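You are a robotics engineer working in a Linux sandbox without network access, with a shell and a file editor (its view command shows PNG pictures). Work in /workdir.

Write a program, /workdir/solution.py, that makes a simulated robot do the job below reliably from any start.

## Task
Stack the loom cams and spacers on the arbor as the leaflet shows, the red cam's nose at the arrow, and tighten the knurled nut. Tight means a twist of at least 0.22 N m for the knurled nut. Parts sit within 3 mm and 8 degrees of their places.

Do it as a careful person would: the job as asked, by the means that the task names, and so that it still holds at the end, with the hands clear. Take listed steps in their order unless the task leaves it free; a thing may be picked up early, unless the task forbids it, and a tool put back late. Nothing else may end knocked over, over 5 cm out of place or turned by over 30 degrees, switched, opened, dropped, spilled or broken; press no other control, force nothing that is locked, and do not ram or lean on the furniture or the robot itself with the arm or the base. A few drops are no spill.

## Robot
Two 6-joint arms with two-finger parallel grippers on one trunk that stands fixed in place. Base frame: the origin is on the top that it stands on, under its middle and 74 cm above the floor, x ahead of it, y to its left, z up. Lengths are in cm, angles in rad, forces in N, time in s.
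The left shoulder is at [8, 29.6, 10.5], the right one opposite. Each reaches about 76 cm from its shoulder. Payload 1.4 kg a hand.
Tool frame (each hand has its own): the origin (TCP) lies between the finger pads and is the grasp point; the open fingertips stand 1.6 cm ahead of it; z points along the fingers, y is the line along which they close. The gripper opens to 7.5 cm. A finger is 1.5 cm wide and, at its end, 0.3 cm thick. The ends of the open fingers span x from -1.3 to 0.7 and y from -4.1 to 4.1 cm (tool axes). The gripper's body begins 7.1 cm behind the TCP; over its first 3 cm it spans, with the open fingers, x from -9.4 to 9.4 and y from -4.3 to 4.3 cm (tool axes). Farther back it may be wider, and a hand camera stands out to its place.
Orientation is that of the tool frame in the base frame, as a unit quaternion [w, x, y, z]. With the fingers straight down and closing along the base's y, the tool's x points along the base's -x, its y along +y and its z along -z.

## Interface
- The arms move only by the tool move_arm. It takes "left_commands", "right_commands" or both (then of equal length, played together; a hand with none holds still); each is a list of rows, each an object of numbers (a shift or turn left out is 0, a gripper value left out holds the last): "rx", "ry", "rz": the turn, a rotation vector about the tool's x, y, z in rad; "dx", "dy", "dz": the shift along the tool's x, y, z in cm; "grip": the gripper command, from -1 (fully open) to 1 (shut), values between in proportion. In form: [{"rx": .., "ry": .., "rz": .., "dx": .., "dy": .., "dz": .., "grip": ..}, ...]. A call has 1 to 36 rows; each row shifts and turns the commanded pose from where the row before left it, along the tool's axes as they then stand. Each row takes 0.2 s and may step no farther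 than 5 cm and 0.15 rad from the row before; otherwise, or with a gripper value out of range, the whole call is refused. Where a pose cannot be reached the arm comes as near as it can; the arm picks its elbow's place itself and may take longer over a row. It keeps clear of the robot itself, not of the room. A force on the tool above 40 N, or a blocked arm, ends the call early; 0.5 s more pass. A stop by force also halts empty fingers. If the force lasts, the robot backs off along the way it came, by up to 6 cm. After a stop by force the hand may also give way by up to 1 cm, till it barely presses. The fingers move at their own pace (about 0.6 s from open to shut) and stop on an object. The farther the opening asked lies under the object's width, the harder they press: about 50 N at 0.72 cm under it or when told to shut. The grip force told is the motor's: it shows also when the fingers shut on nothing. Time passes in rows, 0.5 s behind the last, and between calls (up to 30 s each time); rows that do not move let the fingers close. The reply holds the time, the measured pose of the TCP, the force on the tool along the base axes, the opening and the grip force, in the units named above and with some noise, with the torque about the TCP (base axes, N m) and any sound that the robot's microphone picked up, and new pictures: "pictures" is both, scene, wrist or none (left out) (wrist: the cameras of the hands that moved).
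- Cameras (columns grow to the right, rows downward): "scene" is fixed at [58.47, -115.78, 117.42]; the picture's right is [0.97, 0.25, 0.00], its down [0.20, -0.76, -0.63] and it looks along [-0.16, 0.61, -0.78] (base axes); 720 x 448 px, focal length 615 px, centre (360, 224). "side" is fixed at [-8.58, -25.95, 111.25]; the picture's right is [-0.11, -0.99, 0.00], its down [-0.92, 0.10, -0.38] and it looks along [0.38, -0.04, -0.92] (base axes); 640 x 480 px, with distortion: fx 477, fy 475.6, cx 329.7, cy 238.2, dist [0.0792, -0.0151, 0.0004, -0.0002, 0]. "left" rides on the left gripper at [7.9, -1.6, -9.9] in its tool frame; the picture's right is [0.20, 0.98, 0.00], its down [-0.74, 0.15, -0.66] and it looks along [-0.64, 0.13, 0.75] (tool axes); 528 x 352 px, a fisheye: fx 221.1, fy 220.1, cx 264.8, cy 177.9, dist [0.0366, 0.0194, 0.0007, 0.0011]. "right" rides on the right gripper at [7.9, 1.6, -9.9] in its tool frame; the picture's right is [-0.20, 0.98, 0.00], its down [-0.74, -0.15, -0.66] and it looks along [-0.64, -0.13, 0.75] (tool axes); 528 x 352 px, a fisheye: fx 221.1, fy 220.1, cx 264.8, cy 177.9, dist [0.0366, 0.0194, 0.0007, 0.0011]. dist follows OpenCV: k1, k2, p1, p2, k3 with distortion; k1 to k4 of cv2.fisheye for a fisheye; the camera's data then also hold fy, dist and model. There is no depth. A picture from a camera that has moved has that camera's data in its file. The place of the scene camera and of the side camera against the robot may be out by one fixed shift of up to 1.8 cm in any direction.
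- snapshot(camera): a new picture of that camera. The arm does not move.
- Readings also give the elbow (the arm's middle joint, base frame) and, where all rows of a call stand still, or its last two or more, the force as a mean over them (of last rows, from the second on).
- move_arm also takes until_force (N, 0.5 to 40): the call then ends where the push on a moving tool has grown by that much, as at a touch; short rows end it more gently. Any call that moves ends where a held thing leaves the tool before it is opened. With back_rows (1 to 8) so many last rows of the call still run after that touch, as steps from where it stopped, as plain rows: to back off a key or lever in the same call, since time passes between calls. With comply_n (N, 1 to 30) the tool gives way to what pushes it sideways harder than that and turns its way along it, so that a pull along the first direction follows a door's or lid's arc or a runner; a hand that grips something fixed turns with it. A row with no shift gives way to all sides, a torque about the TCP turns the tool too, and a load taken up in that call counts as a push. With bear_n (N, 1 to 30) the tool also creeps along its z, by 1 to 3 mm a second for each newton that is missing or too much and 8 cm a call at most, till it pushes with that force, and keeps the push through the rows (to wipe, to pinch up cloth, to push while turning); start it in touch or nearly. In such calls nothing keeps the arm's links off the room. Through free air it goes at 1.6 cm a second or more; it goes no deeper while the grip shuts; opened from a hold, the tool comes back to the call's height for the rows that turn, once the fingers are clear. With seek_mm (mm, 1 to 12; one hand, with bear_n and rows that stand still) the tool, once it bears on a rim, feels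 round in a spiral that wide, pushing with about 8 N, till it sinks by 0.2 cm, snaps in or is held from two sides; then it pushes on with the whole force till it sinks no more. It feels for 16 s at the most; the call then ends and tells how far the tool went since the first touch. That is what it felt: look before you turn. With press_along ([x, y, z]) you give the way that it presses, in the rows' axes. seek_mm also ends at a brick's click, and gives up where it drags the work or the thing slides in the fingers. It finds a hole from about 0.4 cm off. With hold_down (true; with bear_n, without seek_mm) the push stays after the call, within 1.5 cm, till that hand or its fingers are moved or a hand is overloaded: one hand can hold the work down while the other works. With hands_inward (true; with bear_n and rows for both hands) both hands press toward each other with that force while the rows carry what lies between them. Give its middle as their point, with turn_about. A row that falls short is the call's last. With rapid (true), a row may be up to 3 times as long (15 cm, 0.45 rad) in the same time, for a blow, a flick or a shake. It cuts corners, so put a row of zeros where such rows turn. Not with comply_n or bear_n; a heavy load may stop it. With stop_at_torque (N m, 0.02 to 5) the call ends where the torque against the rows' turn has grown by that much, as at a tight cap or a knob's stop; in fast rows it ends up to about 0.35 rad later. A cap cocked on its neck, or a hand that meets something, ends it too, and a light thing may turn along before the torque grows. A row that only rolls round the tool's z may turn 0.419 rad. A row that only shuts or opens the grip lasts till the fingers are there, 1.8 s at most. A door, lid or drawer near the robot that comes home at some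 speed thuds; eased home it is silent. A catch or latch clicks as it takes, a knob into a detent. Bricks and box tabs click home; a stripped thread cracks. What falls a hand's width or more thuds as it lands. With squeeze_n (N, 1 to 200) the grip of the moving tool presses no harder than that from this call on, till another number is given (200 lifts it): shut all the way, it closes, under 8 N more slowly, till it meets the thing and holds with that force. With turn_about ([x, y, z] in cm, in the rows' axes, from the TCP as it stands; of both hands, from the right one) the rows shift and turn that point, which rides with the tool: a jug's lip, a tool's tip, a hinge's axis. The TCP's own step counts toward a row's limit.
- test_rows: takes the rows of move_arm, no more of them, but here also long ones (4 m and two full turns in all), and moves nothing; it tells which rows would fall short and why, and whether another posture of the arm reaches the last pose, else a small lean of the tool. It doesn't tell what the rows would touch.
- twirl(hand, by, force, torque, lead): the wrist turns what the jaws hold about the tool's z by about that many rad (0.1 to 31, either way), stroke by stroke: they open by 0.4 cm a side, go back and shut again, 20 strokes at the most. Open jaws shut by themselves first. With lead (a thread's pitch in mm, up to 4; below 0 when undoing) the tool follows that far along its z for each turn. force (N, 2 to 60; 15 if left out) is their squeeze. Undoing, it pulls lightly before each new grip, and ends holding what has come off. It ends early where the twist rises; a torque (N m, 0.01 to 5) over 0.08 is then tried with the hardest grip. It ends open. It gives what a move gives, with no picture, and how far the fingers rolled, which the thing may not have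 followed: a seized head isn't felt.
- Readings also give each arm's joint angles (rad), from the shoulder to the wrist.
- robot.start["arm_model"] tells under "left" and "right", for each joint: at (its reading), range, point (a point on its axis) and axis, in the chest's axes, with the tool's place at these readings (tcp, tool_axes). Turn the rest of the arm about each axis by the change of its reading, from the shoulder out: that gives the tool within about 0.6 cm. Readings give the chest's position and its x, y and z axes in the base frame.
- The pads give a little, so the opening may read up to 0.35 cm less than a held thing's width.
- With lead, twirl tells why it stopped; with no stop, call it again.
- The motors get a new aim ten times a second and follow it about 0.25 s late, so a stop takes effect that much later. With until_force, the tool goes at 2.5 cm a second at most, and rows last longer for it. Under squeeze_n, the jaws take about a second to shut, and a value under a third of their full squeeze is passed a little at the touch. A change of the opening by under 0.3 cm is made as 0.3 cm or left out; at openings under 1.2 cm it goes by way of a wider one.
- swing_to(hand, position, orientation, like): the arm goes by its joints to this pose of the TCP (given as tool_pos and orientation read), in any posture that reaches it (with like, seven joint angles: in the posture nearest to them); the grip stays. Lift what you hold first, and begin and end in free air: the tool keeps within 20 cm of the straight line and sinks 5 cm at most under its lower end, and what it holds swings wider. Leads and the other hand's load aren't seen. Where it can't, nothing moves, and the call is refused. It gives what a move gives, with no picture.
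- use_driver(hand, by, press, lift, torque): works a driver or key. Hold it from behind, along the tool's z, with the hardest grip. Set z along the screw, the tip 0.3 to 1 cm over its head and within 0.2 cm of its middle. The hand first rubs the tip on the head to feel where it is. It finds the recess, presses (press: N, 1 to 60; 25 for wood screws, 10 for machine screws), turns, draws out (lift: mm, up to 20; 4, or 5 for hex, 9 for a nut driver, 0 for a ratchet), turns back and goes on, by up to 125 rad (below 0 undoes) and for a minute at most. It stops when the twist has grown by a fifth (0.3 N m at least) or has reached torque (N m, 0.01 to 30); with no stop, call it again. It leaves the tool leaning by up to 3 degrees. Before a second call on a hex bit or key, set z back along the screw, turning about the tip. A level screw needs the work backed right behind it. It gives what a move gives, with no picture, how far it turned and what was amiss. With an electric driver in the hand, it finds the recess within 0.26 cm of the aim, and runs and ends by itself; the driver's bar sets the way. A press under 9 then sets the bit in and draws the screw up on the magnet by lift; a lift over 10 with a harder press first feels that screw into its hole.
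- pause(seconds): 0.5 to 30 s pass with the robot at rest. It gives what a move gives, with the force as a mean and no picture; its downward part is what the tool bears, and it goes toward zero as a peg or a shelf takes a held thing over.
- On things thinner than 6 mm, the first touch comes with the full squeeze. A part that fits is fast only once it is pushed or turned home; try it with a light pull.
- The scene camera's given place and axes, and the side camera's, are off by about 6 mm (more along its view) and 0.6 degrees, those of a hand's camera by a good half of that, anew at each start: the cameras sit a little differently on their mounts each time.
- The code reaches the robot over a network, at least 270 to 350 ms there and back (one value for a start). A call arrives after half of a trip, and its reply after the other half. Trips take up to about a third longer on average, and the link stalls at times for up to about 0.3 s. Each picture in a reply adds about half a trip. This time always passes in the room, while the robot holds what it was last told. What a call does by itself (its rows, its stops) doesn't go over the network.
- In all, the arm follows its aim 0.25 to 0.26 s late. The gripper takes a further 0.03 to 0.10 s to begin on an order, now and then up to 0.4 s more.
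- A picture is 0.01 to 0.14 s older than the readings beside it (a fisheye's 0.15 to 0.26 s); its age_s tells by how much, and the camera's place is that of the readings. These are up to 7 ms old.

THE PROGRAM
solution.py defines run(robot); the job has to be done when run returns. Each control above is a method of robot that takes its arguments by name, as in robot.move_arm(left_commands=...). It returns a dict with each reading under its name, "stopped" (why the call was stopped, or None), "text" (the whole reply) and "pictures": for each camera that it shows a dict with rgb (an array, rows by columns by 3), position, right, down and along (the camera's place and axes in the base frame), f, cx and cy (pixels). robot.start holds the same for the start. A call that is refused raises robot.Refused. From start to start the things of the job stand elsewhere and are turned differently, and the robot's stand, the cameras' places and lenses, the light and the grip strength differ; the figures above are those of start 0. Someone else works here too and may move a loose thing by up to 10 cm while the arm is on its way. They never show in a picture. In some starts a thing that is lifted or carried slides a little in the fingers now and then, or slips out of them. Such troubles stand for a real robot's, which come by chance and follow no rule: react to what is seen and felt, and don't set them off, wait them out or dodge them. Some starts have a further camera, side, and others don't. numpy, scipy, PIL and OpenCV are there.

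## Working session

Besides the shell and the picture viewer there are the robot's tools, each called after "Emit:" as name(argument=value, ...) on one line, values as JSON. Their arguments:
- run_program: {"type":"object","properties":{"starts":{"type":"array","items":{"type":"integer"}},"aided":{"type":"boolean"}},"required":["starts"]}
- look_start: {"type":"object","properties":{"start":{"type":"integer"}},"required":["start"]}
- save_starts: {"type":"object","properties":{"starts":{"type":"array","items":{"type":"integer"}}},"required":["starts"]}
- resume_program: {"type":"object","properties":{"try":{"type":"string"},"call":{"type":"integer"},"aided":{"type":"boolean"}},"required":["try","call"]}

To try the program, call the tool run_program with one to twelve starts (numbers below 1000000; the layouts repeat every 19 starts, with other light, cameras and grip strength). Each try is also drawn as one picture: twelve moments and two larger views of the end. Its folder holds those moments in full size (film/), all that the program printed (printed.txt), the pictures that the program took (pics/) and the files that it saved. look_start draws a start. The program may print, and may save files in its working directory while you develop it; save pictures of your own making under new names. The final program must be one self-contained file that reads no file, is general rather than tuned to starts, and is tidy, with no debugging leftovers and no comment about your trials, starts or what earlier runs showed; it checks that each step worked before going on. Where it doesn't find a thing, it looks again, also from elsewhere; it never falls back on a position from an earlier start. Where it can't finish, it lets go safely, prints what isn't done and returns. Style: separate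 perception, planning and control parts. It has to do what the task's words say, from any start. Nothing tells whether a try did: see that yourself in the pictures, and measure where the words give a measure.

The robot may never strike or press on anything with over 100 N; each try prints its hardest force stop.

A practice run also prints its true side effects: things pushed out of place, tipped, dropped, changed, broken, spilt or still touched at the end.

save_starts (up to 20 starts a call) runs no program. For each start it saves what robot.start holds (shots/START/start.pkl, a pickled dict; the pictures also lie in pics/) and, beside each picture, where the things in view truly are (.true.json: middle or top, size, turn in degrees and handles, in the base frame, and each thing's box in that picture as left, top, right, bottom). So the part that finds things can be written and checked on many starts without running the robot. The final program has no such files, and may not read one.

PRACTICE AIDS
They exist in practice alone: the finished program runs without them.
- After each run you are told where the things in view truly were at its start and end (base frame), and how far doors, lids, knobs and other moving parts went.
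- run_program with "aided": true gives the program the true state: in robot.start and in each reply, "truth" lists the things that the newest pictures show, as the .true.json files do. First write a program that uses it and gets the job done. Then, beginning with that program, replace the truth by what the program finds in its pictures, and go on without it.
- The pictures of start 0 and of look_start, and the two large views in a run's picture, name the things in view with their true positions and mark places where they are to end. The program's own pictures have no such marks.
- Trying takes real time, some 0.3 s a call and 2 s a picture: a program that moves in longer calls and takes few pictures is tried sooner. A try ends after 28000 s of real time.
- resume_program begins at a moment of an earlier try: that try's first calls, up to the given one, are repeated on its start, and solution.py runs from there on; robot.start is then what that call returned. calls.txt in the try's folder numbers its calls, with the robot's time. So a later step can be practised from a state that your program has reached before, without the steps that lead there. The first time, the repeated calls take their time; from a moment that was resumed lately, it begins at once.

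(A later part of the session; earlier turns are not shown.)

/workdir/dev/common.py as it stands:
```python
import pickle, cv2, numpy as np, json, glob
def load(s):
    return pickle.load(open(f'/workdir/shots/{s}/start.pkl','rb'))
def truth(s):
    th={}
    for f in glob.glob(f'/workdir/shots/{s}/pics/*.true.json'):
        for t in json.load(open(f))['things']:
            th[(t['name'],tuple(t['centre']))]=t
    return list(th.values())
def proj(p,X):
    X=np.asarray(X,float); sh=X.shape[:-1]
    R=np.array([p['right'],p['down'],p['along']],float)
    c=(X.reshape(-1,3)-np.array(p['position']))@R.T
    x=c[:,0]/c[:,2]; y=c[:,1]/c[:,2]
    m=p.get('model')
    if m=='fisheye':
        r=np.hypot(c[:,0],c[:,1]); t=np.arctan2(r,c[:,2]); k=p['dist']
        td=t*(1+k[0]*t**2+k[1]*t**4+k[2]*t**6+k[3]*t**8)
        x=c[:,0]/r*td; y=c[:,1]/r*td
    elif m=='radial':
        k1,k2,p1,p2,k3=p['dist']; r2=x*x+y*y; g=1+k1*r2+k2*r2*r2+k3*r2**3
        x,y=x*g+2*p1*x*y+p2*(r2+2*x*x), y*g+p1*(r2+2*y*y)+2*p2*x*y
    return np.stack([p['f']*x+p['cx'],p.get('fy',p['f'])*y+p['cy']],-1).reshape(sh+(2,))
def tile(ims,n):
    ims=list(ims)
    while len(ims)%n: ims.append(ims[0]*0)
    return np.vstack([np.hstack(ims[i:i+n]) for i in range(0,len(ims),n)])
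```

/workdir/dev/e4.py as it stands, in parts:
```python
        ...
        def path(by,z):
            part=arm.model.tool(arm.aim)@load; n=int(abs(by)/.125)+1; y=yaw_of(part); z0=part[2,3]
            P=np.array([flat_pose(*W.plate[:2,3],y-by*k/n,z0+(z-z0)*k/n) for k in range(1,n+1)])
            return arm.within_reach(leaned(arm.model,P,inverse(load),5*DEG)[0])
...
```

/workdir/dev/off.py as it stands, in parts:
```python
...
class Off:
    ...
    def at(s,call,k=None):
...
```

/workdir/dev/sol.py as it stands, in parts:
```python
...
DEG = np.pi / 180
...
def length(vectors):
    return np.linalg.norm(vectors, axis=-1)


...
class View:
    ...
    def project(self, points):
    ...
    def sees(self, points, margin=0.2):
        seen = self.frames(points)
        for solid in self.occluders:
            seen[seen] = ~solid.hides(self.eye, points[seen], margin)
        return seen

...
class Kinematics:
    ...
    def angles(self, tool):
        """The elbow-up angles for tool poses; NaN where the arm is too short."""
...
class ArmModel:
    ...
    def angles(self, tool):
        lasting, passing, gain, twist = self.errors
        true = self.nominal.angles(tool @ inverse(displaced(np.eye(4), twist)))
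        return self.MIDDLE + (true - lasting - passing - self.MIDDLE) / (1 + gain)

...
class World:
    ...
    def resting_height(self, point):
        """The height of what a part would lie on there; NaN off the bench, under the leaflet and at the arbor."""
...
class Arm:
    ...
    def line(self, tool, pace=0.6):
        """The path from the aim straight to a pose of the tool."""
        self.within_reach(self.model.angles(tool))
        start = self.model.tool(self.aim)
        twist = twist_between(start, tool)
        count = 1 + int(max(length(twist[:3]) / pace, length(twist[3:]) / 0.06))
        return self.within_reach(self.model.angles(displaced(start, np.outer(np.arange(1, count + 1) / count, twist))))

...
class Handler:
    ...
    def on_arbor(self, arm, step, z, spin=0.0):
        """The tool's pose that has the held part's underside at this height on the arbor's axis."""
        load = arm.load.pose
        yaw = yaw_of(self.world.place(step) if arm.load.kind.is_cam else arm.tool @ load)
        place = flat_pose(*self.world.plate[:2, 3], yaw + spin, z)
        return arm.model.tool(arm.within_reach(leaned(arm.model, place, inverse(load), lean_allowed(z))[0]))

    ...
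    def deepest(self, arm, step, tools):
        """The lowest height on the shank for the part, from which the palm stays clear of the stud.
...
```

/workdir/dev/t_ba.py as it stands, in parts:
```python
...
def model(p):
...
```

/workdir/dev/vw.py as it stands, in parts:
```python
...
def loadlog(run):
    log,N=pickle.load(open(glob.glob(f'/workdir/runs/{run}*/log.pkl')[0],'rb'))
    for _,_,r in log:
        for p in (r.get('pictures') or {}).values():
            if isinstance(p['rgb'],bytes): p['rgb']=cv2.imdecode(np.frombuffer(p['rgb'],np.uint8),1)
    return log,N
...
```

```bash
cd /workdir && cat dev/e7.py; cat dev/sv.py; grep -n -E "TROUBLE|placed|plan|SAB|sab" runs/026_start18/say.txt | cut -c1-200 | head -70
```

```text
real_run=run; real_init=Job.__init__; real_lower=Handler.lower; real_step=Job.do_step; DONE=set()
def init(s,robot):
    global JOB,RNG
    real_init(s,robot); JOB=s; RNG=np.random.default_rng(int(abs(robot.start['left_tool_pos'][0])*1000))
Job.__init__=init
def truth(tag):
    W=JOB.world; T=[r for _,_,r in REC.log if r.get('truth')][-1]['truth']; say('TRUTH',tag,[(t['name'][:6],transform(inverse(W.plate),t['centre']).round(1).tolist(),t['tilt']) for t in T if 'leaf' not in t['name'] and (t.get('tilt',0)>3 or t['centre'][2]>12)])
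def lower(s,arm,step,z,lag):
    if step not in DONE and step in DROPS and z>13:
        DONE.add(step); arm.reach(shifted(s.on_arbor(arm,step,13.8 if step<8 else 14.2,RNG.uniform(-.4,.4)),bearing(RNG.uniform(0,6.3))*RNG.uniform(0,.35 if step<8 else .1)),.2,1)
        arm.set_opening(7); say('SABOTAGE drop',step); JOB.cell.look(arm); truth('drop'); arm.squeeze=0; raise Trouble('sabotage')
    return real_lower(s,arm,step,z,lag)
Handler.lower=lower
def flip(J,topple):
    H=J.handler; part=J.cell.find(J.kind); P=J.planner(part); c,g,spot=P.plan_upending(part.pose)
    if not np.isfinite(c): return say('no flip')
    part=H.set_down(H.take(part,g),spot)
    if topple:
        k=part.kind; part.kind=UPTURNED_NUT; H.shove(part,*J.planner(part).plan_shove(part)); part.kind=k
    J.world.fallen.add(J.kind); say('SABOTAGE flip',J.kind.name,topple)
def do_step(J):
    global DROPS
    if J.step==0: DROPS=set(RNG.choice(8,3,replace=False))|({8} if RNG.random()<.5 else set())
    try:
        if J.step==5: flip(J,False)
        if J.step==8: flip(J,RNG.random()<.6)
    except Trouble as e: say('TROUBLE in sabotage',e); J.recover()
    real_step(J)
Job.do_step=do_step
def run(robot):
    R=Recorder(robot)
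    try: real_run(R)
    except Exception: print(traceback.format_exc()[-600:])
    print('calls',len(R.log)); R.save()
from off import *
# usage: sv.py size run:call[:crop] ...
size=int(sys.argv[1]); ims=[]; cache={}
for a in sys.argv[2:]:
    run,c,*crop=a.split(':'); c=int(c); crop=int(crop[0]) if crop else 70
    if run not in cache: cache[run]=Off(run)
    O=cache[run]; n=[n for n in O.N if n[1]=='view' and n[0]==c][-1]; j=c
    while not O.log[j][2].get('pictures'): j-=1
    rgb=list(O.log[j][2]['pictures'].values())[0]['rgb']; sc=size/(2*crop)
    im=cv2.resize(np.ascontiguousarray(rgb[:,:,::-1]),None,fx=sc,fy=sc,interpolation=cv2.INTER_CUBIC)
    for U,seen in n[4]:
        for u in U[seen]:
            x,y=np.round((u+.5)*sc-.5).astype(int)
            if 0<=x<im.shape[1]-1 and 0<=y<im.shape[0]-1: im[y:y+2,x:x+2]=(255,0,255)
    im=cv2.getRectSubPix(im,(size,size),tuple(map(float,n[4][0][0].mean(0)*sc))); cv2.putText(im,f'{run[4:]} '+n[2][:28],(3,12),0,.4,(0,0,255)); ims.append(im)
cv2.imwrite('/tmp/a.png',tile(ims,max(1,1320//size)))
1:29 t118 plan red cam [32.1  17.86 -0.24] 0.13 False left 12.00 1.51 None
9:38 t134 TROUBLE the left arm stopped short: stopped in row 7 (left hand): the held thing left the tool; the commanded pose is now the measured one
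10:42 t140 plan red cam [31.84 18.52 -0.17] 0.19 False left 12.00 1.49 None
35:82 t204 placed True 0.95 0.85 [ 0.02  0.02  0.02  0.08  0.09 -0.08]
36:84 t212 plan spacer [25.15 16.36  0.34] 0.23 False left 12.00 0.87 None
47:100 t251 TROUBLE the left arm cannot reach where it should
59:121 t295 placed True 0.68 0.77 [ 0.07 -0.02 -0.01  0.37  0.08 -0.  ]
60:126 t317 plan yellow cam [  5.65 -12.93   0.04] 0.11 False right -12.00 2.92 None
78:155 t375 placed True 1.00 0.76 [ 0.03 -0.01 -0.05  0.06  0.08 -0.05]
79:158 t386 plan spacer [ 29.25 -21.88  -0.08] 0.38 False right 12.00 0.99 None
90:177 t428 SABOTAGE drop 3
92:178 t428 TROUBLE sabotage
93:181 t431 placed False 1.00 0.77 [-0.02  0.07  0.25 -0.42 -0.11 -0.  ]
94:185 t452 plan green cam [28.28 26.15 -0.22] 0.11 False left 0.00 0.71 None
105:203 t496 SABOTAGE drop 4
107:204 t496 TROUBLE sabotage
108:207 t499 placed False 0.27 0.99 [-0.31  0.04  4.34  3.74 -0.64  7.47]
109:209 t502 placed False 0.35 0.90 [-0.04 -0.04  1.8   0.67 -0.23  3.06]
110:216 t530 plan green cam [ 4.69 13.37  0.23] 0.13 False left -12.00 6.32 [14.27  8.15]
119:237 t579 plan green cam [14.38  8.18 -0.  ] 0.18 False left 0.00 0.84 None
149:284 t658 placed True 0.90 0.88 [ 0.05 -0.01 -0.14  0.    0.06  0.06]
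158:298 t701 TROUBLE in sabotage the left arm stopped short: stopped in row 36 (left hand): the held thing left the tool; the commanded pose is now the measured one
159:307 t733 plan spacer [53.1  16.47 -0.68] 0.92 False left -33.00 8.34 [46.61 23.88]
170:334 t800 plan spacer [46.59 23.38 -0.55] 0.65 False left 0.00 0.44 None
189:364 t848 placed True 0.80 0.79 [ 0.03 -0.04  0.02  0.65 -0.54 -0.  ]
190:369 t870 plan blue cam [ 35.73 -13.1   -0.31] 0.31 False right 12.00 1.43 None
211:402 t929 placed True 0.99 0.97 [ 0.03 -0.04  0.08  0.41 -0.23 -0.68]
212:404 t934 plan thrust collar [40.08 -3.69  0.12] 0.24 False right 12.00 1.00 None
228:431 t983 placed True 0.87 1.00 [-0.08  0.08  0.12 -0.2  -0.27 -0.  ]
244:472 t1074 SABOTAGE flip knurled nut True
245:474 t1079 plan knurled nut [ 38.37 -25.08   1.75] 90.00 False
248:483 t1100 plan knurled nut [ 39.08 -21.73  -0.04] 23.79 False
253:494 t1124 TROUBLE the knurled nut is not where it was seen
254:498 t1132 plan knurled nut [ 39.4  -21.17  -0.08] 0.14 False right 0.00 4.98 [ 15.31 -12.31]
263:519 t1175 plan knurled nut [ 15.21 -12.75  -0.08] 0.19 False left 0.00 0.59 None
283:557 t1249 SABOTAGE drop 8
285:558 t1249 TROUBLE sabotage
286:561 t1253 placed False 0.42 1.00 [-0.01 -0.04 -0.27  0.26  0.15  0.  ]
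287:564 t1268 placed False 0.35 1.00 [-0.02  0.01  0.01  0.01  0.05  0.  ]
288:627 t1537 TROUBLE the left arm stopped short: out of reach
289:704 t0 TROUBLE no knurled nut is to be found
290:782 t0 TROUBLE no knurled nut is to be found
```

```bash
cd /workdir && ls runs/026_start18 runs/026_start18/film; grep -n -E "TROUBLE|plan|shove|SAB|sab" runs/026_start12/say.txt | cut -c1-200 | tail -50
```

```text
runs/026_start18:
calls.txt
film
film.png
log.pkl
pics
printed.txt
say.txt
solution.py

runs/026_start18/film:
00_0s.png
01_103s.png
02_165s.png
03_346s.png
04_636s.png
05_841s.png
06_1150s.png
07_1286s.png
08_1639s.png
09_1850s.png
10_2054s.png
11_2135s.png
1:30 t115 plan red cam [21.01 30.04 -0.02] 0.12 False left 0.00 1.46 None
12:49 t155 SABOTAGE drop 0
14:50 t155 TROUBLE sabotage
16:56 t170 plan spacer [17.93  3.58 -0.14] 0.13 False left 12.00 0.84 None
27:77 t223 SABOTAGE drop 1
29:78 t223 TROUBLE sabotage
31:85 t250 plan yellow cam [23.27 -9.2  -0.3 ] 0.39 False left 0.00 0.43 None
56:129 t344 plan spacer [25.64 35.61  0.05] 0.75 False left 0.00 0.29 None
77:163 t413 plan green cam [19.62 50.79  0.18] 0.24 False left 0.00 0.34 None
88:182 t451 SABOTAGE drop 4
90:183 t451 TROUBLE sabotage
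100:211 t514 SABOTAGE flip spacer False
101:213 t518 plan spacer [34.96 46.06  1.7 ] 90.00 False
103:222 t542 shove [-0.04 -0.04 -0.08 -0.22  0.48  0.07]
104:225 t548 plan spacer [33.06 48.65 -0.2 ] 0.79 False left 0.00 0.29 None
122:256 t610 plan blue cam [41.91 -0.42 -0.11] 0.20 False left -12.00 2.36 None
140:290 t683 plan thrust collar [35.53 26.17  0.29] 0.14 False left 0.00 0.29 None
177:355 t821 SABOTAGE flip knurled nut False
178:360 t848 plan knurled nut [32.35 -9.43  1.75] 90.00 False
180:369 t872 shove [-0.16 -0.02  0.1   0.24 -0.15  0.15]
181:372 t879 plan knurled nut [32.28 -9.46  1.75] 90.00 False
183:380 t897 shove [ 0.09 -0.12  0.12 -0.15  0.1   0.04]
184:383 t902 plan knurled nut [32.42 -9.57  1.75] 90.00 False
188:399 t927 shove [ 0.02 -0.11 -0.08  0.03 -0.09  0.1 ]
189:402 t931 plan knurled nut [34.97 -8.56 -0.09] 0.06 False left 0.00 1.37 None
```

```bash
cd /workdir && cat dev/off.py; sed -n 176,192p runs/026_start12/say.txt | cut -c1-200; sed -n 40,58p runs/026_start18/say.txt | cut -c1-200; cat runs/026_start18/printed.txt | tail -30
```

```text
import sys,glob,pickle,types; sys.path.insert(0,'/workdir/dev')
from sol import *
import sol
from vw import loadlog
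from common import tile
np.set_printoptions(precision=2,suppress=True,linewidth=200)
sol.say=lambda *a,**k:None
class Off:
    def __init__(s,run):
        s.run=run; s.log,s.N=loadlog(run); s.J=Job(types.SimpleNamespace(start=s.log[0][2]))
        s.lines=open(glob.glob(f'/workdir/runs/{run}*/say.txt')[0]).read().split('\n')
    def at(s,call,k=None):
        J=s.J; W=J.world; S=[n for n in (s.N if k is None else s.N[:k]) if n[1]=='state' and n[0]<=call][-1][2]; pp=lambda p:None if p is None else Part((*KINDS,UPTURNED_NUT)[p[0]],*p[1:])
        W.plate,W.leaflet,W.parts,W.stack=S['plate'],S['leaflet'],[pp(p) for p in S['parts']],[KINDS[k] for k in S['stack']]; J.cell.calibration.covariance=S['cov'].copy(); J.cell.fixed_poses=S['fixed']
        last=[r for _,_,r in s.log[:call+1] if 'left_joint angles' in r][-1]
        for a,x in zip(J.cell.arms,S['arms']):
            a.model.errors,a.model.mount,a.play,a.slack,a.aim,a.rest,a.load=x['errors'].copy(),x['mount'],x['play'],x['slack'],x['aim'],x['rest'],pp(x['load']); a.read(last)
        j=call
        while not s.log[j][2].get('pictures'): j-=1
        cam,pic=list(s.log[j][2]['pictures'].items())[0]; s.truth=s.log[j][2].get('truth'); s.arm=J.cell.arm(cam) if cam in HANDS else None
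        return J.cell.view(cam,pic)
    def views(s,what):
        plans={int(l.split()[0]):l.split()[3] for l in s.lines if ' plan ' in l}
        for k,n in enumerate(s.N):
            if n[1]=='view' and n[2].split()[2]==what:
                ks=[c for c in plans if c<=n[0]]; yield (plans[max(ks)] if ks else None),n,s.at(n[0],k)
def overlay(view,shows,crop=40,size=220,text=''):
    sc=size/(2*crop); im=cv2.resize(np.ascontiguousarray(view.lens['rgb'][:,:,::-1]),None,fx=sc,fy=sc,interpolation=cv2.INTER_CUBIC); c=None
    for O,pose in shows:
        P=transform(pose,O.seen_from(transform(inverse(pose),view.eye))); U=view.project(P); c=U.mean(0) if c is None else c
        for u in U[view.sees(P)]:
            x,y=np.round((u+.5)*sc-.5).astype(int)
            if 0<=x<im.shape[1]-1 and 0<=y<im.shape[0]-1: im[y:y+2,x:x+2]=(255,0,255)
    im=cv2.getRectSubPix(im,(size,size),tuple(map(float,c*sc))); cv2.putText(im,text,(3,12),0,.4,(0,0,255)); return im
351 t813 load 0.76 True [-0.04  0.05  0.02 -1.54  0.32 -0.  ] [27.08  8.59  6.53 79.17 13.01 16.98]
355 t821 SABOTAGE flip knurled nut False
360 t848 plan knurled nut [32.35 -9.43  1.75] 90.00 False
368 t867 miss 0.10 [ 0.01 -0.11 -0.03]
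369 t872 shove [-0.16 -0.02  0.1   0.24 -0.15  0.15]
372 t879 plan knurled nut [32.28 -9.46  1.75] 90.00 False
379 t892 miss 0.10 [ 0.    0.14 -0.05]
380 t897 shove [ 0.09 -0.12  0.12 -0.15  0.1   0.04]
383 t902 plan knurled nut [32.42 -9.57  1.75] 90.00 False
390 t913 miss 0.10 [-0.18 -0.09 -0.15]
394 t917 miss 0.10 [-0.06 -0.11 -0.11]
398 t922 miss 0.10 [0.08 0.13 0.04]
399 t927 shove [ 0.02 -0.11 -0.08  0.03 -0.09  0.1 ]
402 t931 plan knurled nut [34.97 -8.56 -0.09] 0.06 False left 0.00 1.37 None
409 t960 sight knurled nut 0.92 1.00 [-0.11 -0.02  0.46  0.06  0.04  0.  ] 0.37
413 t965 sight knurled nut 0.88 1.00 [ 0.04 -0.11  0.13  0.2  -0.15 -0.  ] 0.50
413 t965 miss 2.40 [ 0.07 -0.12  0.26]
91 t226 sight spacer 0.79 1.00 [-0.02  0.03 -0.03  0.46 -0.37 -0.  ] -0.01
91 t226 miss 0 [ 0.   -0.   -0.08]
92 t228 grip 3.29 50.20
94 t231 load 0.79 True [-0.   -0.01 -0.07 -0.89  0.16  0.  ] [-12.47  -1.58   4.46  -0.37  -0.78  89.33]
97 t247 load 0.69 True [ 0.    0.   -0.09 -0.17  0.29  0.  ] [  -0.19    0.12   15.75   -0.09   -1.6  -139.11]
100 t251 load 0.74 True [ 0.01 -0.01 -0.08  0.04  0.37 -0.  ] [  -0.03    0.09   14.36   -0.17    0.17 -139.35]
100 t251 centre 14.45 [-0.09 -0.04  0.09 -0.17  0.08  0.  ] lean 0.19
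100 t251 TROUBLE the left arm cannot reach where it should
104 t267 load 0.73 True [-0.    0.01 -0.16 -1.44  0.28  0.  ] [-0.04 -0.21 16.31 -0.35 -1.94 99.11]
106 t269 load 0.68 True [-0.01 -0.   -0.15 -0.66 -0.16 -0.  ] [ 0.06 -0.01 14.47  0.62  0.2  99.44]
106 t269 centre 14.45 [ 0.01  0.06 -0.02 -0.53  0.21 -0.  ] lean 0.57
107 t272 down 13.20 0 -0.13
110 t274 load 0.68 True [-0.03 -0.   -0.11 -0.98  0.08  0.  ] [ -0.02  -0.    12.5   -0.33   0.05 100.19]
110 t274 centre 12.60 [ 0.   -0.02  0.1   0.2  -0.22 -0.  ] lean 0.29
111 t277 down 11.10 0 -0.07
112 t279 down 10.20 0 0.14
113 t282 down 7.20 0 0.18
114 t286 down 4.20 0 0.19
115 t286 load 0.67 True [-0.01 -0.03 -0.08 -0.28  0.03  0.  ] [ -0.     0.04   4.36   0.28   0.67 101.06]
Step 1: the left arm stopped short: stopped in row 7 (left hand): the held thing left the tool; the commanded pose is now the measured one.
Step 2: the left arm cannot reach where it should.
Step 4: sabotage.
Step 5: sabotage.
Step 9: the knurled nut is not where it was seen.
Step 9: sabotage.
Step 9: the left arm stopped short: out of reach.
Step 9: no knurled nut is to be found.
Step 9: no knurled nut is to be found.
Stopped: the knurled nut did not go on after 5 mishaps.  Not done: knurled nut.
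calls 783
```

View /workdir/runs/026_start18/film.png

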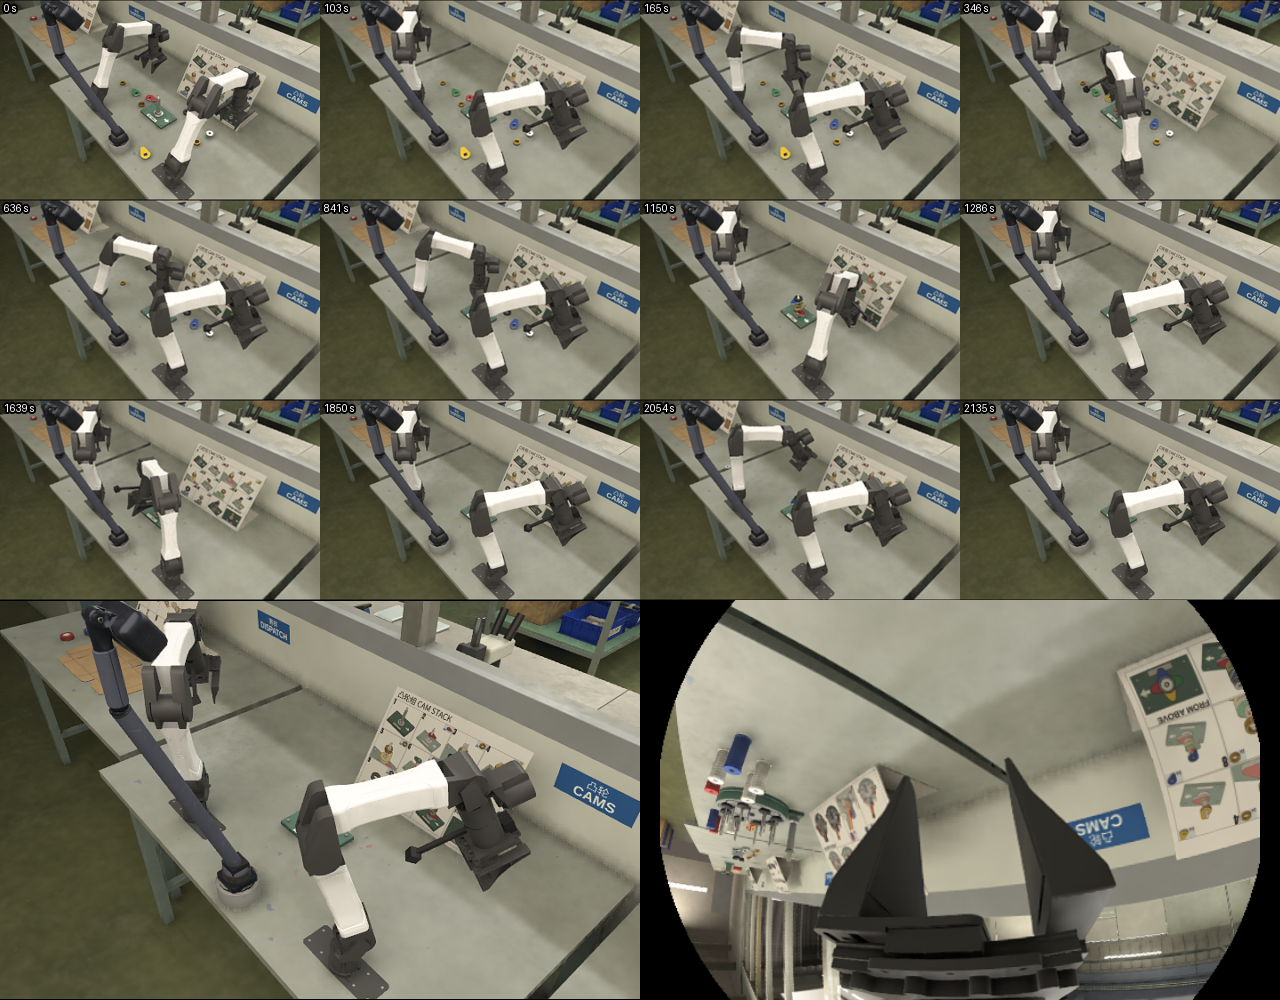

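```bash
cd /workdir/dev && export OMP_NUM_THREADS=1 OPENBLAS_NUM_THREADS=1 && cat > t_lost.py <<'E'
from off import *
O=Off('026_start18'); ims=[]
for j in range(556,len(O.log)):
    n,k,r=O.log[j]
    if not r.get('pictures'): continue
    T=[t for t in r.get('truth',[]) if 'nut' in t['name']]
    if T: c=np.array(T[0]['centre']); tt=T[0]
    if not T: continue
    v=O.at(j); cam=list(r['pictures'])[0]
    ray=v.eye-c
    print(j,cam,c,tt['tilt'],'dist',length(ray).round(1),'steep',(ray[2]/length(ray)).round(2),'sees',v.sees(c[None])[0], 'rest',O.J.world.resting_height(c))
    u=v.project(c[None])[0]; ims.append(cv2.resize(cv2.getRectSubPix(np.ascontiguousarray(v.lens['rgb'][:,:,::-1]),(80,80),tuple(map(float,u))),(240,240))); cv2.putText(ims[-1],str(j),(3,12),0,.4,(0,0,255))
cv2.imwrite('/tmp/a.png',tile(ims[:15],5)); print(O.J.world.plate)
E
python t_lost.py
```

```text
558 left [14.5 40.1  1.8] 90 dist 50.4 steep 0.5 sees False rest 0.0
561 left [20.5 68.   0.4] 0 dist 73.9 steep 0.39 sees False rest nan
564 left [20.5 68.   0.4] 0 dist 66.7 steep 0.41 sees False rest nan
567 scene [20.5 68.   0.4] 0 dist 185.7 steep 0.53 sees False rest nan
568 side [20.5 68.   0.4] 0 dist 139.5 steep 0.76 sees False rest nan
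569 scene [20.5 68.   0.4] 0 dist 185.7 steep 0.53 sees False rest nan
570 side [20.5 68.   0.4] 0 dist 139.5 steep 0.76 sees False rest nan
578 left [20.5 68.   0.4] 0 dist 72.3 steep 0.35 sees False rest nan
583 right [20.5 68.   0.4] 0 dist 74.5 steep 0.29 sees False rest nan
598 left [20.5 68.   0.4] 0 dist 72.0 steep 0.33 sees True rest nan
603 right [20.5 68.   0.4] 0 dist 90.3 steep 0.26 sees False rest nan
605 right [20.5 68.   0.4] 0 dist 85.8 steep 0.29 sees False rest nan
607 right [20.5 68.   0.4] 0 dist 88.9 steep 0.26 sees False rest nan
618 right [20.5 68.   0.4] 0 dist 69.3 steep 0.34 sees False rest nan
642 left [20.5 68.   0.4] 0 dist 69.5 steep 0.33 sees False rest nan
654 right [20.5 68.   0.4] 0 dist 87.8 steep 0.27 sees False rest nan
656 right [20.5 68.   0.4] 0 dist 88.5 steep 0.27 sees True rest nan
665 left [20.5 68.   0.4] 0 dist 53.3 steep 0.45 sees False rest nan
669 right [20.5 68.   0.4] 0 dist 68.7 steep 0.25 sees False rest nan
672 right [20.5 68.   0.4] 0 dist 105.4 steep 0.22 sees False rest nan
674 right [20.5 68.   0.4] 0 dist 103.4 steep 0.22 sees False rest nan
683 left [20.5 68.   0.4] 0 dist 38.0 steep 0.65 sees False rest nan
687 right [20.5 68.   0.4] 0 dist 123.1 steep 0.19 sees False rest nan
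689 right [20.5 68.   0.4] 0 dist 115.7 steep 0.2 sees False rest nan
691 right [20.5 68.   0.4] 0 dist 113.5 steep 0.2 sees False rest nan
695 left [20.5 68.   0.4] 0 dist 31.5 steep 0.77 sees False rest nan
697 left [20.5 68.   0.4] 0 dist 28.1 steep 0.88 sees True rest nan
716 left [20.5 68.   0.4] 0 dist 72.0 steep 0.33 sees False rest nan
721 right [20.5 68.   0.4] 0 dist 73.0 steep 0.29 sees False rest nan
724 right [20.5 68.   0.4] 0 dist 78.0 steep 0.32 sees True rest nan
726 right [20.5 68.   0.4] 0 dist 71.3 steep 0.31 sees False rest nan
728 right [20.5 68.   0.4] 0 dist 72.0 steep 0.29 sees False rest nan
730 right [20.5 68.   0.4] 0 dist 69.1 steep 0.38 sees False rest nan
732 right [20.5 68.   0.4] 0 dist 89.4 steep 0.27 sees False rest nan
734 right [20.5 68.   0.4] 0 dist 83.7 steep 0.28 sees False rest nan
736 right [20.5 68.   0.4] 0 dist 85.0 steep 0.28 sees False rest nan
741 left [20.5 68.   0.4] 0 dist 52.6 steep 0.43 sees False rest nan
743 left [20.5 68.   0.4] 0 dist 53.7 steep 0.44 sees False rest nan
747 right [20.5 68.   0.4] 0 dist 69.1 steep 0.31 sees False rest nan
750 right [20.5 68.   0.4] 0 dist 102.4 steep 0.23 sees False rest nan
752 right [20.5 68.   0.4] 0 dist 105.5 steep 0.22 sees True rest nan
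756 left [20.5 68.   0.4] 0 dist 73.6 steep 0.26 sees False rest nan
759 left [20.5 68.   0.4] 0 dist 40.6 steep 0.57 sees False rest nan
761 left [20.5 68.   0.4] 0 dist 37.2 steep 0.66 sees False rest nan
765 right [20.5 68.   0.4] 0 dist 122.6 steep 0.2 sees False rest nan
767 right [20.5 68.   0.4] 0 dist 120.2 steep 0.2 sees False rest nan
769 right [20.5 68.   0.4] 0 dist 113.7 steep 0.2 sees False rest nan
773 left [20.5 68.   0.4] 0 dist 31.3 steep 0.76 sees False rest nan
775 left [20.5 68.   0.4] 0 dist 27.3 steep 0.87 sees True rest nan
[[ 0.01  1.    0.   26.95]
 [-1.    0.01  0.    4.06]
 [ 0.    0.    1.    0.  ]
 [ 0.    0.    0.    1.  ]]
```

```bash
cd /workdir/dev && export OMP_NUM_THREADS=1 OPENBLAS_NUM_THREADS=1 && cat > t_reach.py <<'E'
from off import *
import traceback
O=Off('026_start18'); O.at(100); a=O.J.cell.arms[0]; H=O.J.handler
print(a.angles/DEG, a.model.nominal.limits/DEG, a.aim/DEG)
for z in (14.45,13.2,12.6,11):
    try: t=H.on_arbor(a,1,z); print(z,a.model.angles(t)/DEG); a.line(t)
    except Trouble: print(traceback.format_exc()[-500:])
try: print(H.deepest(a,1,lambda z:H.on_arbor(a,1,z)))
except Trouble: print(traceback.format_exc()[-700:])
E
python t_reach.py; grep -n -B6 -A3 "cannot reach" ../runs/02[56]_start*/say.txt | cut -c1-220 | head -80
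```

```text
[-64.69   6.89  76.42  93.34 -11.3  105.19] [[-108.86  -87.99  -11.76  -74.25  -88.   -118.01]
 [ 148.    118.01  161.24  101.75   88.    117.99]] [-64.65   6.82  76.36  93.45 -11.06 105.09]
14.45 [-64.78   6.79  76.29  93.47 -11.16 105.09]
13.2 [-64.78   6.57  79.42  90.58 -11.16 105.09]
12.6 [-64.78   6.52  80.86  89.21 -11.16 105.09]
11 [-64.78   6.53  84.53  85.57 -11.16 105.09]
4.2
../runs/025_start0/say.txt-206-381 t833 load 0.76 True [-0.01  0.01 -0.02  0.35 -0.08  0.  ] [ 0.05  0.05 12.44  0.19  0.39 59.79] 
../runs/025_start0/say.txt-207-381 t833 centre 12.60 [-0.07  0.    0.16 -0.28 -0.31  0.  ] lean 0.41
../runs/025_start0/say.txt-208-382 t836 down 11.20 0 0.22
../runs/025_start0/say.txt-209-383 t836 load 0.73 True [ 0.21  0.27  0.32 -0.33  0.36  0.  ] [-0.09  0.34 11.78 -0.75  0.64 59.48] 
../runs/025_start0/say.txt-210-387 t842 placed 0.68 0.86 0.96 [ 0.21  0.38  0.73  1.28 -0.14 -0.  ]
../runs/025_start0/say.txt-211-389 t844 placed 0.67 0.90 0.98 [  0.15   0.38   0.79   2.12   0.83 -20.  ]
../runs/025_start0/say.txt:212:390 t847 TROUBLE the right arm cannot reach where it should
../runs/025_start0/say.txt-213-392 t848 placed 0.65 0.92 0.98 [  0.14   0.45   0.92   3.33   1.98 -19.99]
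../runs/025_start0/say.txt-214-395 t861 placed 0.82 0.82 0.94 [ 0.04 -0.09  0.08  0.46  0.59 -0.  ]
../runs/025_start0/say.txt-215-398 t875 plan knurled nut [ 63.23 -45.96   0.28] 0.70 False right -42.00 10.51 [ 49.62 -38.41]
--
../runs/025_start15/say.txt-156-291 t654 load 0.64 True [ 0.    0.01 -0.03 -0.25  0.39  0.  ] [  0.12  -0.23  14.23   0.36   3.27 -40.11] 
../runs/025_start15/say.txt-157-291 t654 centre 14.45 [ 0.23  0.12  0.22  0.49 -0.48 -0.03] lean 3.23
../runs/025_start15/say.txt-158-294 t658 load 0.76 True [ 0.02  0.02 -0.04 -0.19  0.75 -0.  ] [ -0.06  -0.02  14.53   0.94   4.39 -40.04] 
../runs/025_start15/say.txt-159-294 t658 centre 14.45 [ 0.02 -0.06 -0.08 -0.34  0.43 -0.02] lean 4.40
../runs/025_start15/say.txt-160-295 t660 down 13.20 0 0.53
../runs/025_start15/say.txt-161-296 t662 down 13.20 0.20 0.33
../runs/025_start15/say.txt:162:296 t662 TROUBLE the right arm cannot reach where it should
../runs/025_start15/say.txt-163-299 t668 load 0.79 True [ 0.    0.02 -0.04 -0.89  0.57  0.  ] [ -0.18   0.13  16.39   1.18   9.43 -39.45] 
../runs/025_start15/say.txt-164-302 t671 load 0.79 True [ 0.01  0.02 -0.03 -0.7   0.67  0.  ] [  0.19   0.17  14.59   1.23   3.88 -39.98] 
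../runs/025_start15/say.txt-165-302 t671 centre 14.45 [-0.16  0.19 -0.14  0.24  0.52  0.01] lean 3.98
--
../runs/025_start3/say.txt-157-281 t587 centre 12.60 [-0.16  0.05 -0.3  -0.2   0.84  0.  ] lean 0.86
../runs/025_start3/say.txt-158-284 t590 load 0.72 True [-0.01 -0.01  0.01  0.7  -0.21 -0.  ] [  -0.12    0.13   12.88   -0.77    0.65 -179.92] 
../runs/025_start3/say.txt-159-284 t590 centre 12.60 [-0.18  0.01 -0.28 -0.04  0.64  0.  ] lean 0.64
../runs/025_start3/say.txt-160-287 t593 load 0.77 True [-0.02  0.17  0.26 -0.1   0.19  0.  ] [ -0.1   -0.13  12.99   0.01  -1.61 179.9 ] 
../runs/025_start3/say.txt-161-287 t593 centre 12.60 [ 0.02 -0.17 -0.39  0.73  0.72  0.  ] lean 1.03
../runs/025_start3/say.txt-162-290 t596 load 0.85 True [ -0.12   0.68   0.97 -27.51  -4.1    0.27] [  -0.04   -0.68   13.26   -6.77   42.   -174.32] SLID 0.67
../runs/025_start3/say.txt:163:290 t596 TROUBLE the left arm cannot reach where it should
../runs/025_start3/say.txt-164-294 t609 load 0.78 True [-0.03 -0.01  0.13  0.84  0.32 -0.  ] [ 11.6   10.27   4.81  -0.67  -1.13 102.97] 
../runs/025_start3/say.txt-165-301 t621 plan spacer [29.57  7.83 -0.17] 0.70 False left 0.00 0.30 None
../runs/025_start3/say.txt-166-304 t628 sight spacer 0.96 1.00 [ 0.05  0.12  0.37  0.13  0.58 -0.  ] 0.20
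--
../runs/026_start18/say.txt-41-91 t226 miss 0 [ 0.   -0.   -0.08]
../runs/026_start18/say.txt-42-92 t228 grip 3.29 50.20
../runs/026_start18/say.txt-43-94 t231 load 0.79 True [-0.   -0.01 -0.07 -0.89  0.16  0.  ] [-12.47  -1.58   4.46  -0.37  -0.78  89.33]
../runs/026_start18/say.txt-44-97 t247 load 0.69 True [ 0.    0.   -0.09 -0.17  0.29  0.  ] [  -0.19    0.12   15.75   -0.09   -1.6  -139.11]
../runs/026_start18/say.txt-45-100 t251 load 0.74 True [ 0.01 -0.01 -0.08  0.04  0.37 -0.  ] [  -0.03    0.09   14.36   -0.17    0.17 -139.35]
../runs/026_start18/say.txt-46-100 t251 centre 14.45 [-0.09 -0.04  0.09 -0.17  0.08  0.  ] lean 0.19
../runs/026_start18/say.txt:47:100 t251 TROUBLE the left arm cannot reach where it should
../runs/026_start18/say.txt-48-104 t267 load 0.73 True [-0.    0.01 -0.16 -1.44  0.28  0.  ] [-0.04 -0.21 16.31 -0.35 -1.94 99.11]
../runs/026_start18/say.txt-49-106 t269 load 0.68 True [-0.01 -0.   -0.15 -0.66 -0.16 -0.  ] [ 0.06 -0.01 14.47  0.62  0.2  99.44]
../runs/026_start18/say.txt-50-106 t269 centre 14.45 [ 0.01  0.06 -0.02 -0.53  0.21 -0.  ] lean 0.57
--
../runs/026_start8/say.txt-234-453 t1058 TRUTH drop [('loom c', [1.3, -0.3, 3.6], 180), ('cam sp', [0.1, -0.2, 9.6], 180), ('loom c', [0.1, 0.9, 6.0], 180), ('loom c', [0.0, -1.6, 11.9], 18)]
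../runs/026_start8/say.txt-235-453 t1058 TROUBLE sabotage
../runs/026_start8/say.txt-236-456 t1061 placed False 1.00 0.96 [  0.    -0.01   1.45  -9.85 -12.67   1.43]
../runs/026_start8/say.txt-237-458 t1065 placed False 1.00 0.96 [  0.04  -0.     1.42 -10.   -12.87   1.55]
../runs/026_start8/say.txt-238-462 t1072 grip 4.62 55.80
../runs/026_start8/say.txt-239-466 t1077 load 1.00 True [-0.06  0.1  -0.1  -0.6   1.35 -0.38] [ -0.01   0.15  15.91  21.19   7.65 -88.75]
../runs/026_start8/say.txt:240:466 t1077 TROUBLE the left arm cannot reach where it should
../runs/026_start8/say.txt-241-468 t1079 load 0.98 True [-0.06  0.11 -0.11 -0.37  1.27 -0.23] [  0.05  -0.11  16.01  23.16   7.22 -88.85]
../runs/026_start8/say.txt:242:468 t1079 TROUBLE the left arm cannot reach where it should
../runs/026_start8/say.txt-243-471 t1093 load 0.95 True [-0.06  0.11 -0.1  -0.14  2.04 -0.4 ] [-15.43  -2.43   4.19  -0.45   1.15  32.51]
../runs/026_start8/say.txt-244-478 t1106 plan blue cam [24.53 34.59  0.01] 0.31 False left 24.00 5.44 None
../runs/026_start8/say.txt-245-482 t1122 sight blue cam 1.00 1.00 [ 0.06  0.02  0.13 -0.05 -0.21 -0.12] 0.13
```

```bash
cd /workdir/dev && export OMP_NUM_THREADS=1 OPENBLAS_NUM_THREADS=1 && cat > t_tilt.py <<'E'
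from off import *
import glob,os
for d in sorted(glob.glob('/workdir/runs/02[56]_start*')):
    run=os.path.basename(d); log,N=loadlog(run) if 0 else pickle.load(open(d+'/log.pkl','rb'))
    T=log[0][2].get('truth'); L=[r['truth'] for _,_,r in log if r.get('truth')][-1]
    print(run,[(t['name'][5:12],t.get('tilt')) for t in T if t.get('tilt',0)>3],'END',[(t['name'][5:12],t.get('tilt'),t['centre'][2]) for t in L if t.get('tilt',0)>3])
print(T)
E
python t_tilt.py
```

```text
025_start0 [] END []
025_start10 [] END []
025_start11 [] END []
025_start12 [] END []
025_start13 [] END [('t colla', 180, 11.9)]
025_start14 [] END []
025_start15 [] END []
025_start17 [] END []
025_start3 [] END []
025_start7 [] END []
025_start8 [] END []
025_start9 [] END [('cam', 180, 8.4)]
026_start12 [] END []
026_start18 [] END []
026_start3 [] END [('pacer', 180, 9.6)]
026_start8 [] END [('cam', 180, 3.6), ('pacer', 180, 9.6), ('cam', 180, 6.0)]
[{'name': 'loom cam', 'centre': [34.0, 39.2, 0.6], 'size': [7.0, 4.6, 1.2], 'yaw': -105.0, 'tilt': 0, 'foot_top_z': [0.0, 1.2]}, {'name': 'cam spacer', 'centre': [24.4, 33.6, 0.6], 'size': [3.4, 3.4, 1.2], 'yaw': -119.0, 'tilt': 0, 'foot_top_z': [0.0, 1.2]}, {'name': 'loom cam', 'centre': [8.5, -13.4, 0.6], 'size': [7.0, 4.6, 1.2], 'yaw': 7.0, 'tilt': 0, 'foot_top_z': [0.0, 1.2]}, {'name': 'cam spacer', 'centre': [37.7, 53.6, 0.6], 'size': [3.4, 3.4, 1.2], 'yaw': -133.0, 'tilt': 0, 'foot_top_z': [0.0, 1.2]}, {'name': 'loom cam', 'centre': [12.9, 50.1, 0.6], 'size': [7.0, 4.6, 1.2], 'yaw': -63.0, 'tilt': 0, 'foot_top_z': [0.0, 1.2]}, {'name': 'cam spacer', 'centre': [22.7, 7.2, 0.6], 'size': [3.4, 3.4, 1.2], 'yaw': -135.0, 'tilt': 0, 'foot_top_z': [0.0, 1.2]}, {'name': 'loom cam', 'centre': [42.1, 9.4, 0.6], 'size': [7.0, 4.6, 1.2], 'yaw': 129.0, 'tilt':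 0, 'foot_top_z': [0.0, 1.2]}, {'name': 'thrust collar', 'centre': [37.6, -10.2, 0.5], 'size': [4.2, 4.2, 1.0], 'yaw': 153.0, 'tilt': 0, 'foot_top_z': [0.0, 1.0]}, {'name': 'knurled nut', 'centre': [28.9, -14.9, 0.9], 'size': [3.5, 3.5, 1.8], 'yaw': -61.0, 'tilt': 0, 'foot_top_z': [0.0, 1.8]}, {'name': 'cam leaflet', 'centre': [59.9, 24.6, 13.3], 'size': [42.0, 19.3, 26.5], 'yaw': -93.0, 'tilt': 0, 'foot_top_z': [0.0, 26.5]}]
```

```bash
cd /workdir && grep -n -E "TROUBLE|plan|sight" runs/025_start9/say.txt | grep -E "green|TROUBLE" | cut -c1-150; grep -n -E "TROUBLE|plan|sight" runs/025_start13/say.txt | grep -E "collar|TROUBLE" | cut -c1-150
```

```text
86:171 t406 plan green cam [13.82 42.34  0.25] 0.60 False left 0.00 1.04 None
87:175 t418 sight green cam 1.00 1.00 [ 0.04 -0.01 -0.16 -0.25 -0.04  0.26] 0.09
88:178 t422 sight green cam 1.00 1.00 [ 0.09 -0.03 -0.    0.48  0.47 -0.36] 0.09
90:180 t425 sight green cam 1.00 1.00 [-0.07 -0.01 -0.05  0.71  0.41  0.01] 0.04
95:184 t434 TROUBLE the left arm stopped short: stopped in row 13 (left hand): the held thing left the tool; the commanded pose is now the measured on
96:189 t444 plan green cam [17.26 34.82  0.09] 0.02 False left 12.00 1.10 None
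97:192 t450 sight green cam 1.00 1.00 [ 0.01  0.14 -0.07  0.23  0.13  0.06] 0.02
98:194 t452 sight green cam 1.00 1.00 [-0.06  0.04 -0.01  0.32  0.32  0.36] 0.01
100:196 t454 sight green cam 1.00 1.00 [ 0.01 -0.04 -0.05  0.43  0.42 -0.19] -0.04
203:367 t816 TROUBLE the knurled nut catches on the arbor
158:284 t617 plan thrust collar [ 0.42 13.75  0.63] 0.29 False left 12.00 2.08 None
159:287 t623 sight thrust collar 0.90 1.00 [-0.   -0.12 -0.27  0.37  0.55 -0.  ] 0.36
160:290 t627 sight thrust collar 0.79 1.00 [ 0.11  0.03 -0.02  0.09  0.45  0.  ] 0.34
162:292 t629 sight thrust collar 0.79 1.00 [ 0.03 -0.05 -0.06  0.09  0.51 -0.  ] 0.28
167:296 t640 TROUBLE the left arm stopped short: stopped in row 22 (left hand): the held thing left the tool; the commanded pose is now the measured o
168:301 t652 plan thrust collar [15.45 11.23  0.4 ] 0.62 False left 0.00 0.66 None
169:305 t664 sight thrust collar 0.88 1.00 [ 0.04 -0.04 -0.3   0.09  0.62 -0.  ] 0.10
170:307 t667 sight thrust collar 0.83 1.00 [-0.07  0.   -0.02 -0.3   0.01 -0.  ] 0.08
172:309 t669 sight thrust collar 0.81 1.00 [ 0.08  0.    0.05 -0.09  0.27 -0.  ] 0.13
189:337 t716 TROUBLE the fingers closed to 0.91 cm, which does not fit the thrust collar
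```

```bash
cd /workdir/dev && export OMP_NUM_THREADS=1 OPENBLAS_NUM_THREADS=1 && cat > t_flip.py <<'E'
from off import *
ims=[]
for run,calls in (('025_start9',(178,180,194,196)),('025_start13',(290,292,307,309))):
    O=Off(run)
    for c in calls:
        n=[n for n in O.N if n[1]=='view' and n[0]==c][-1]; rgb=list(O.log[c][2]['pictures'].values())[0]['rgb']
        u=n[4][0][0].mean(0); ims.append(cv2.resize(cv2.getRectSubPix(np.ascontiguousarray(rgb[:,:,::-1]),(120,120),tuple(map(float,u))),(320,320),interpolation=cv2.INTER_CUBIC))
        tl=[t['tilt'] for t in O.log[c][2]['truth'] if t['tilt']>3]; cv2.putText(ims[-1],f'{c} {tl}',(3,12),0,.4,(0,0,255))
cv2.imwrite('/tmp/a.png',tile(ims,4))
E
python t_flip.py
```

```text
(no output)
```

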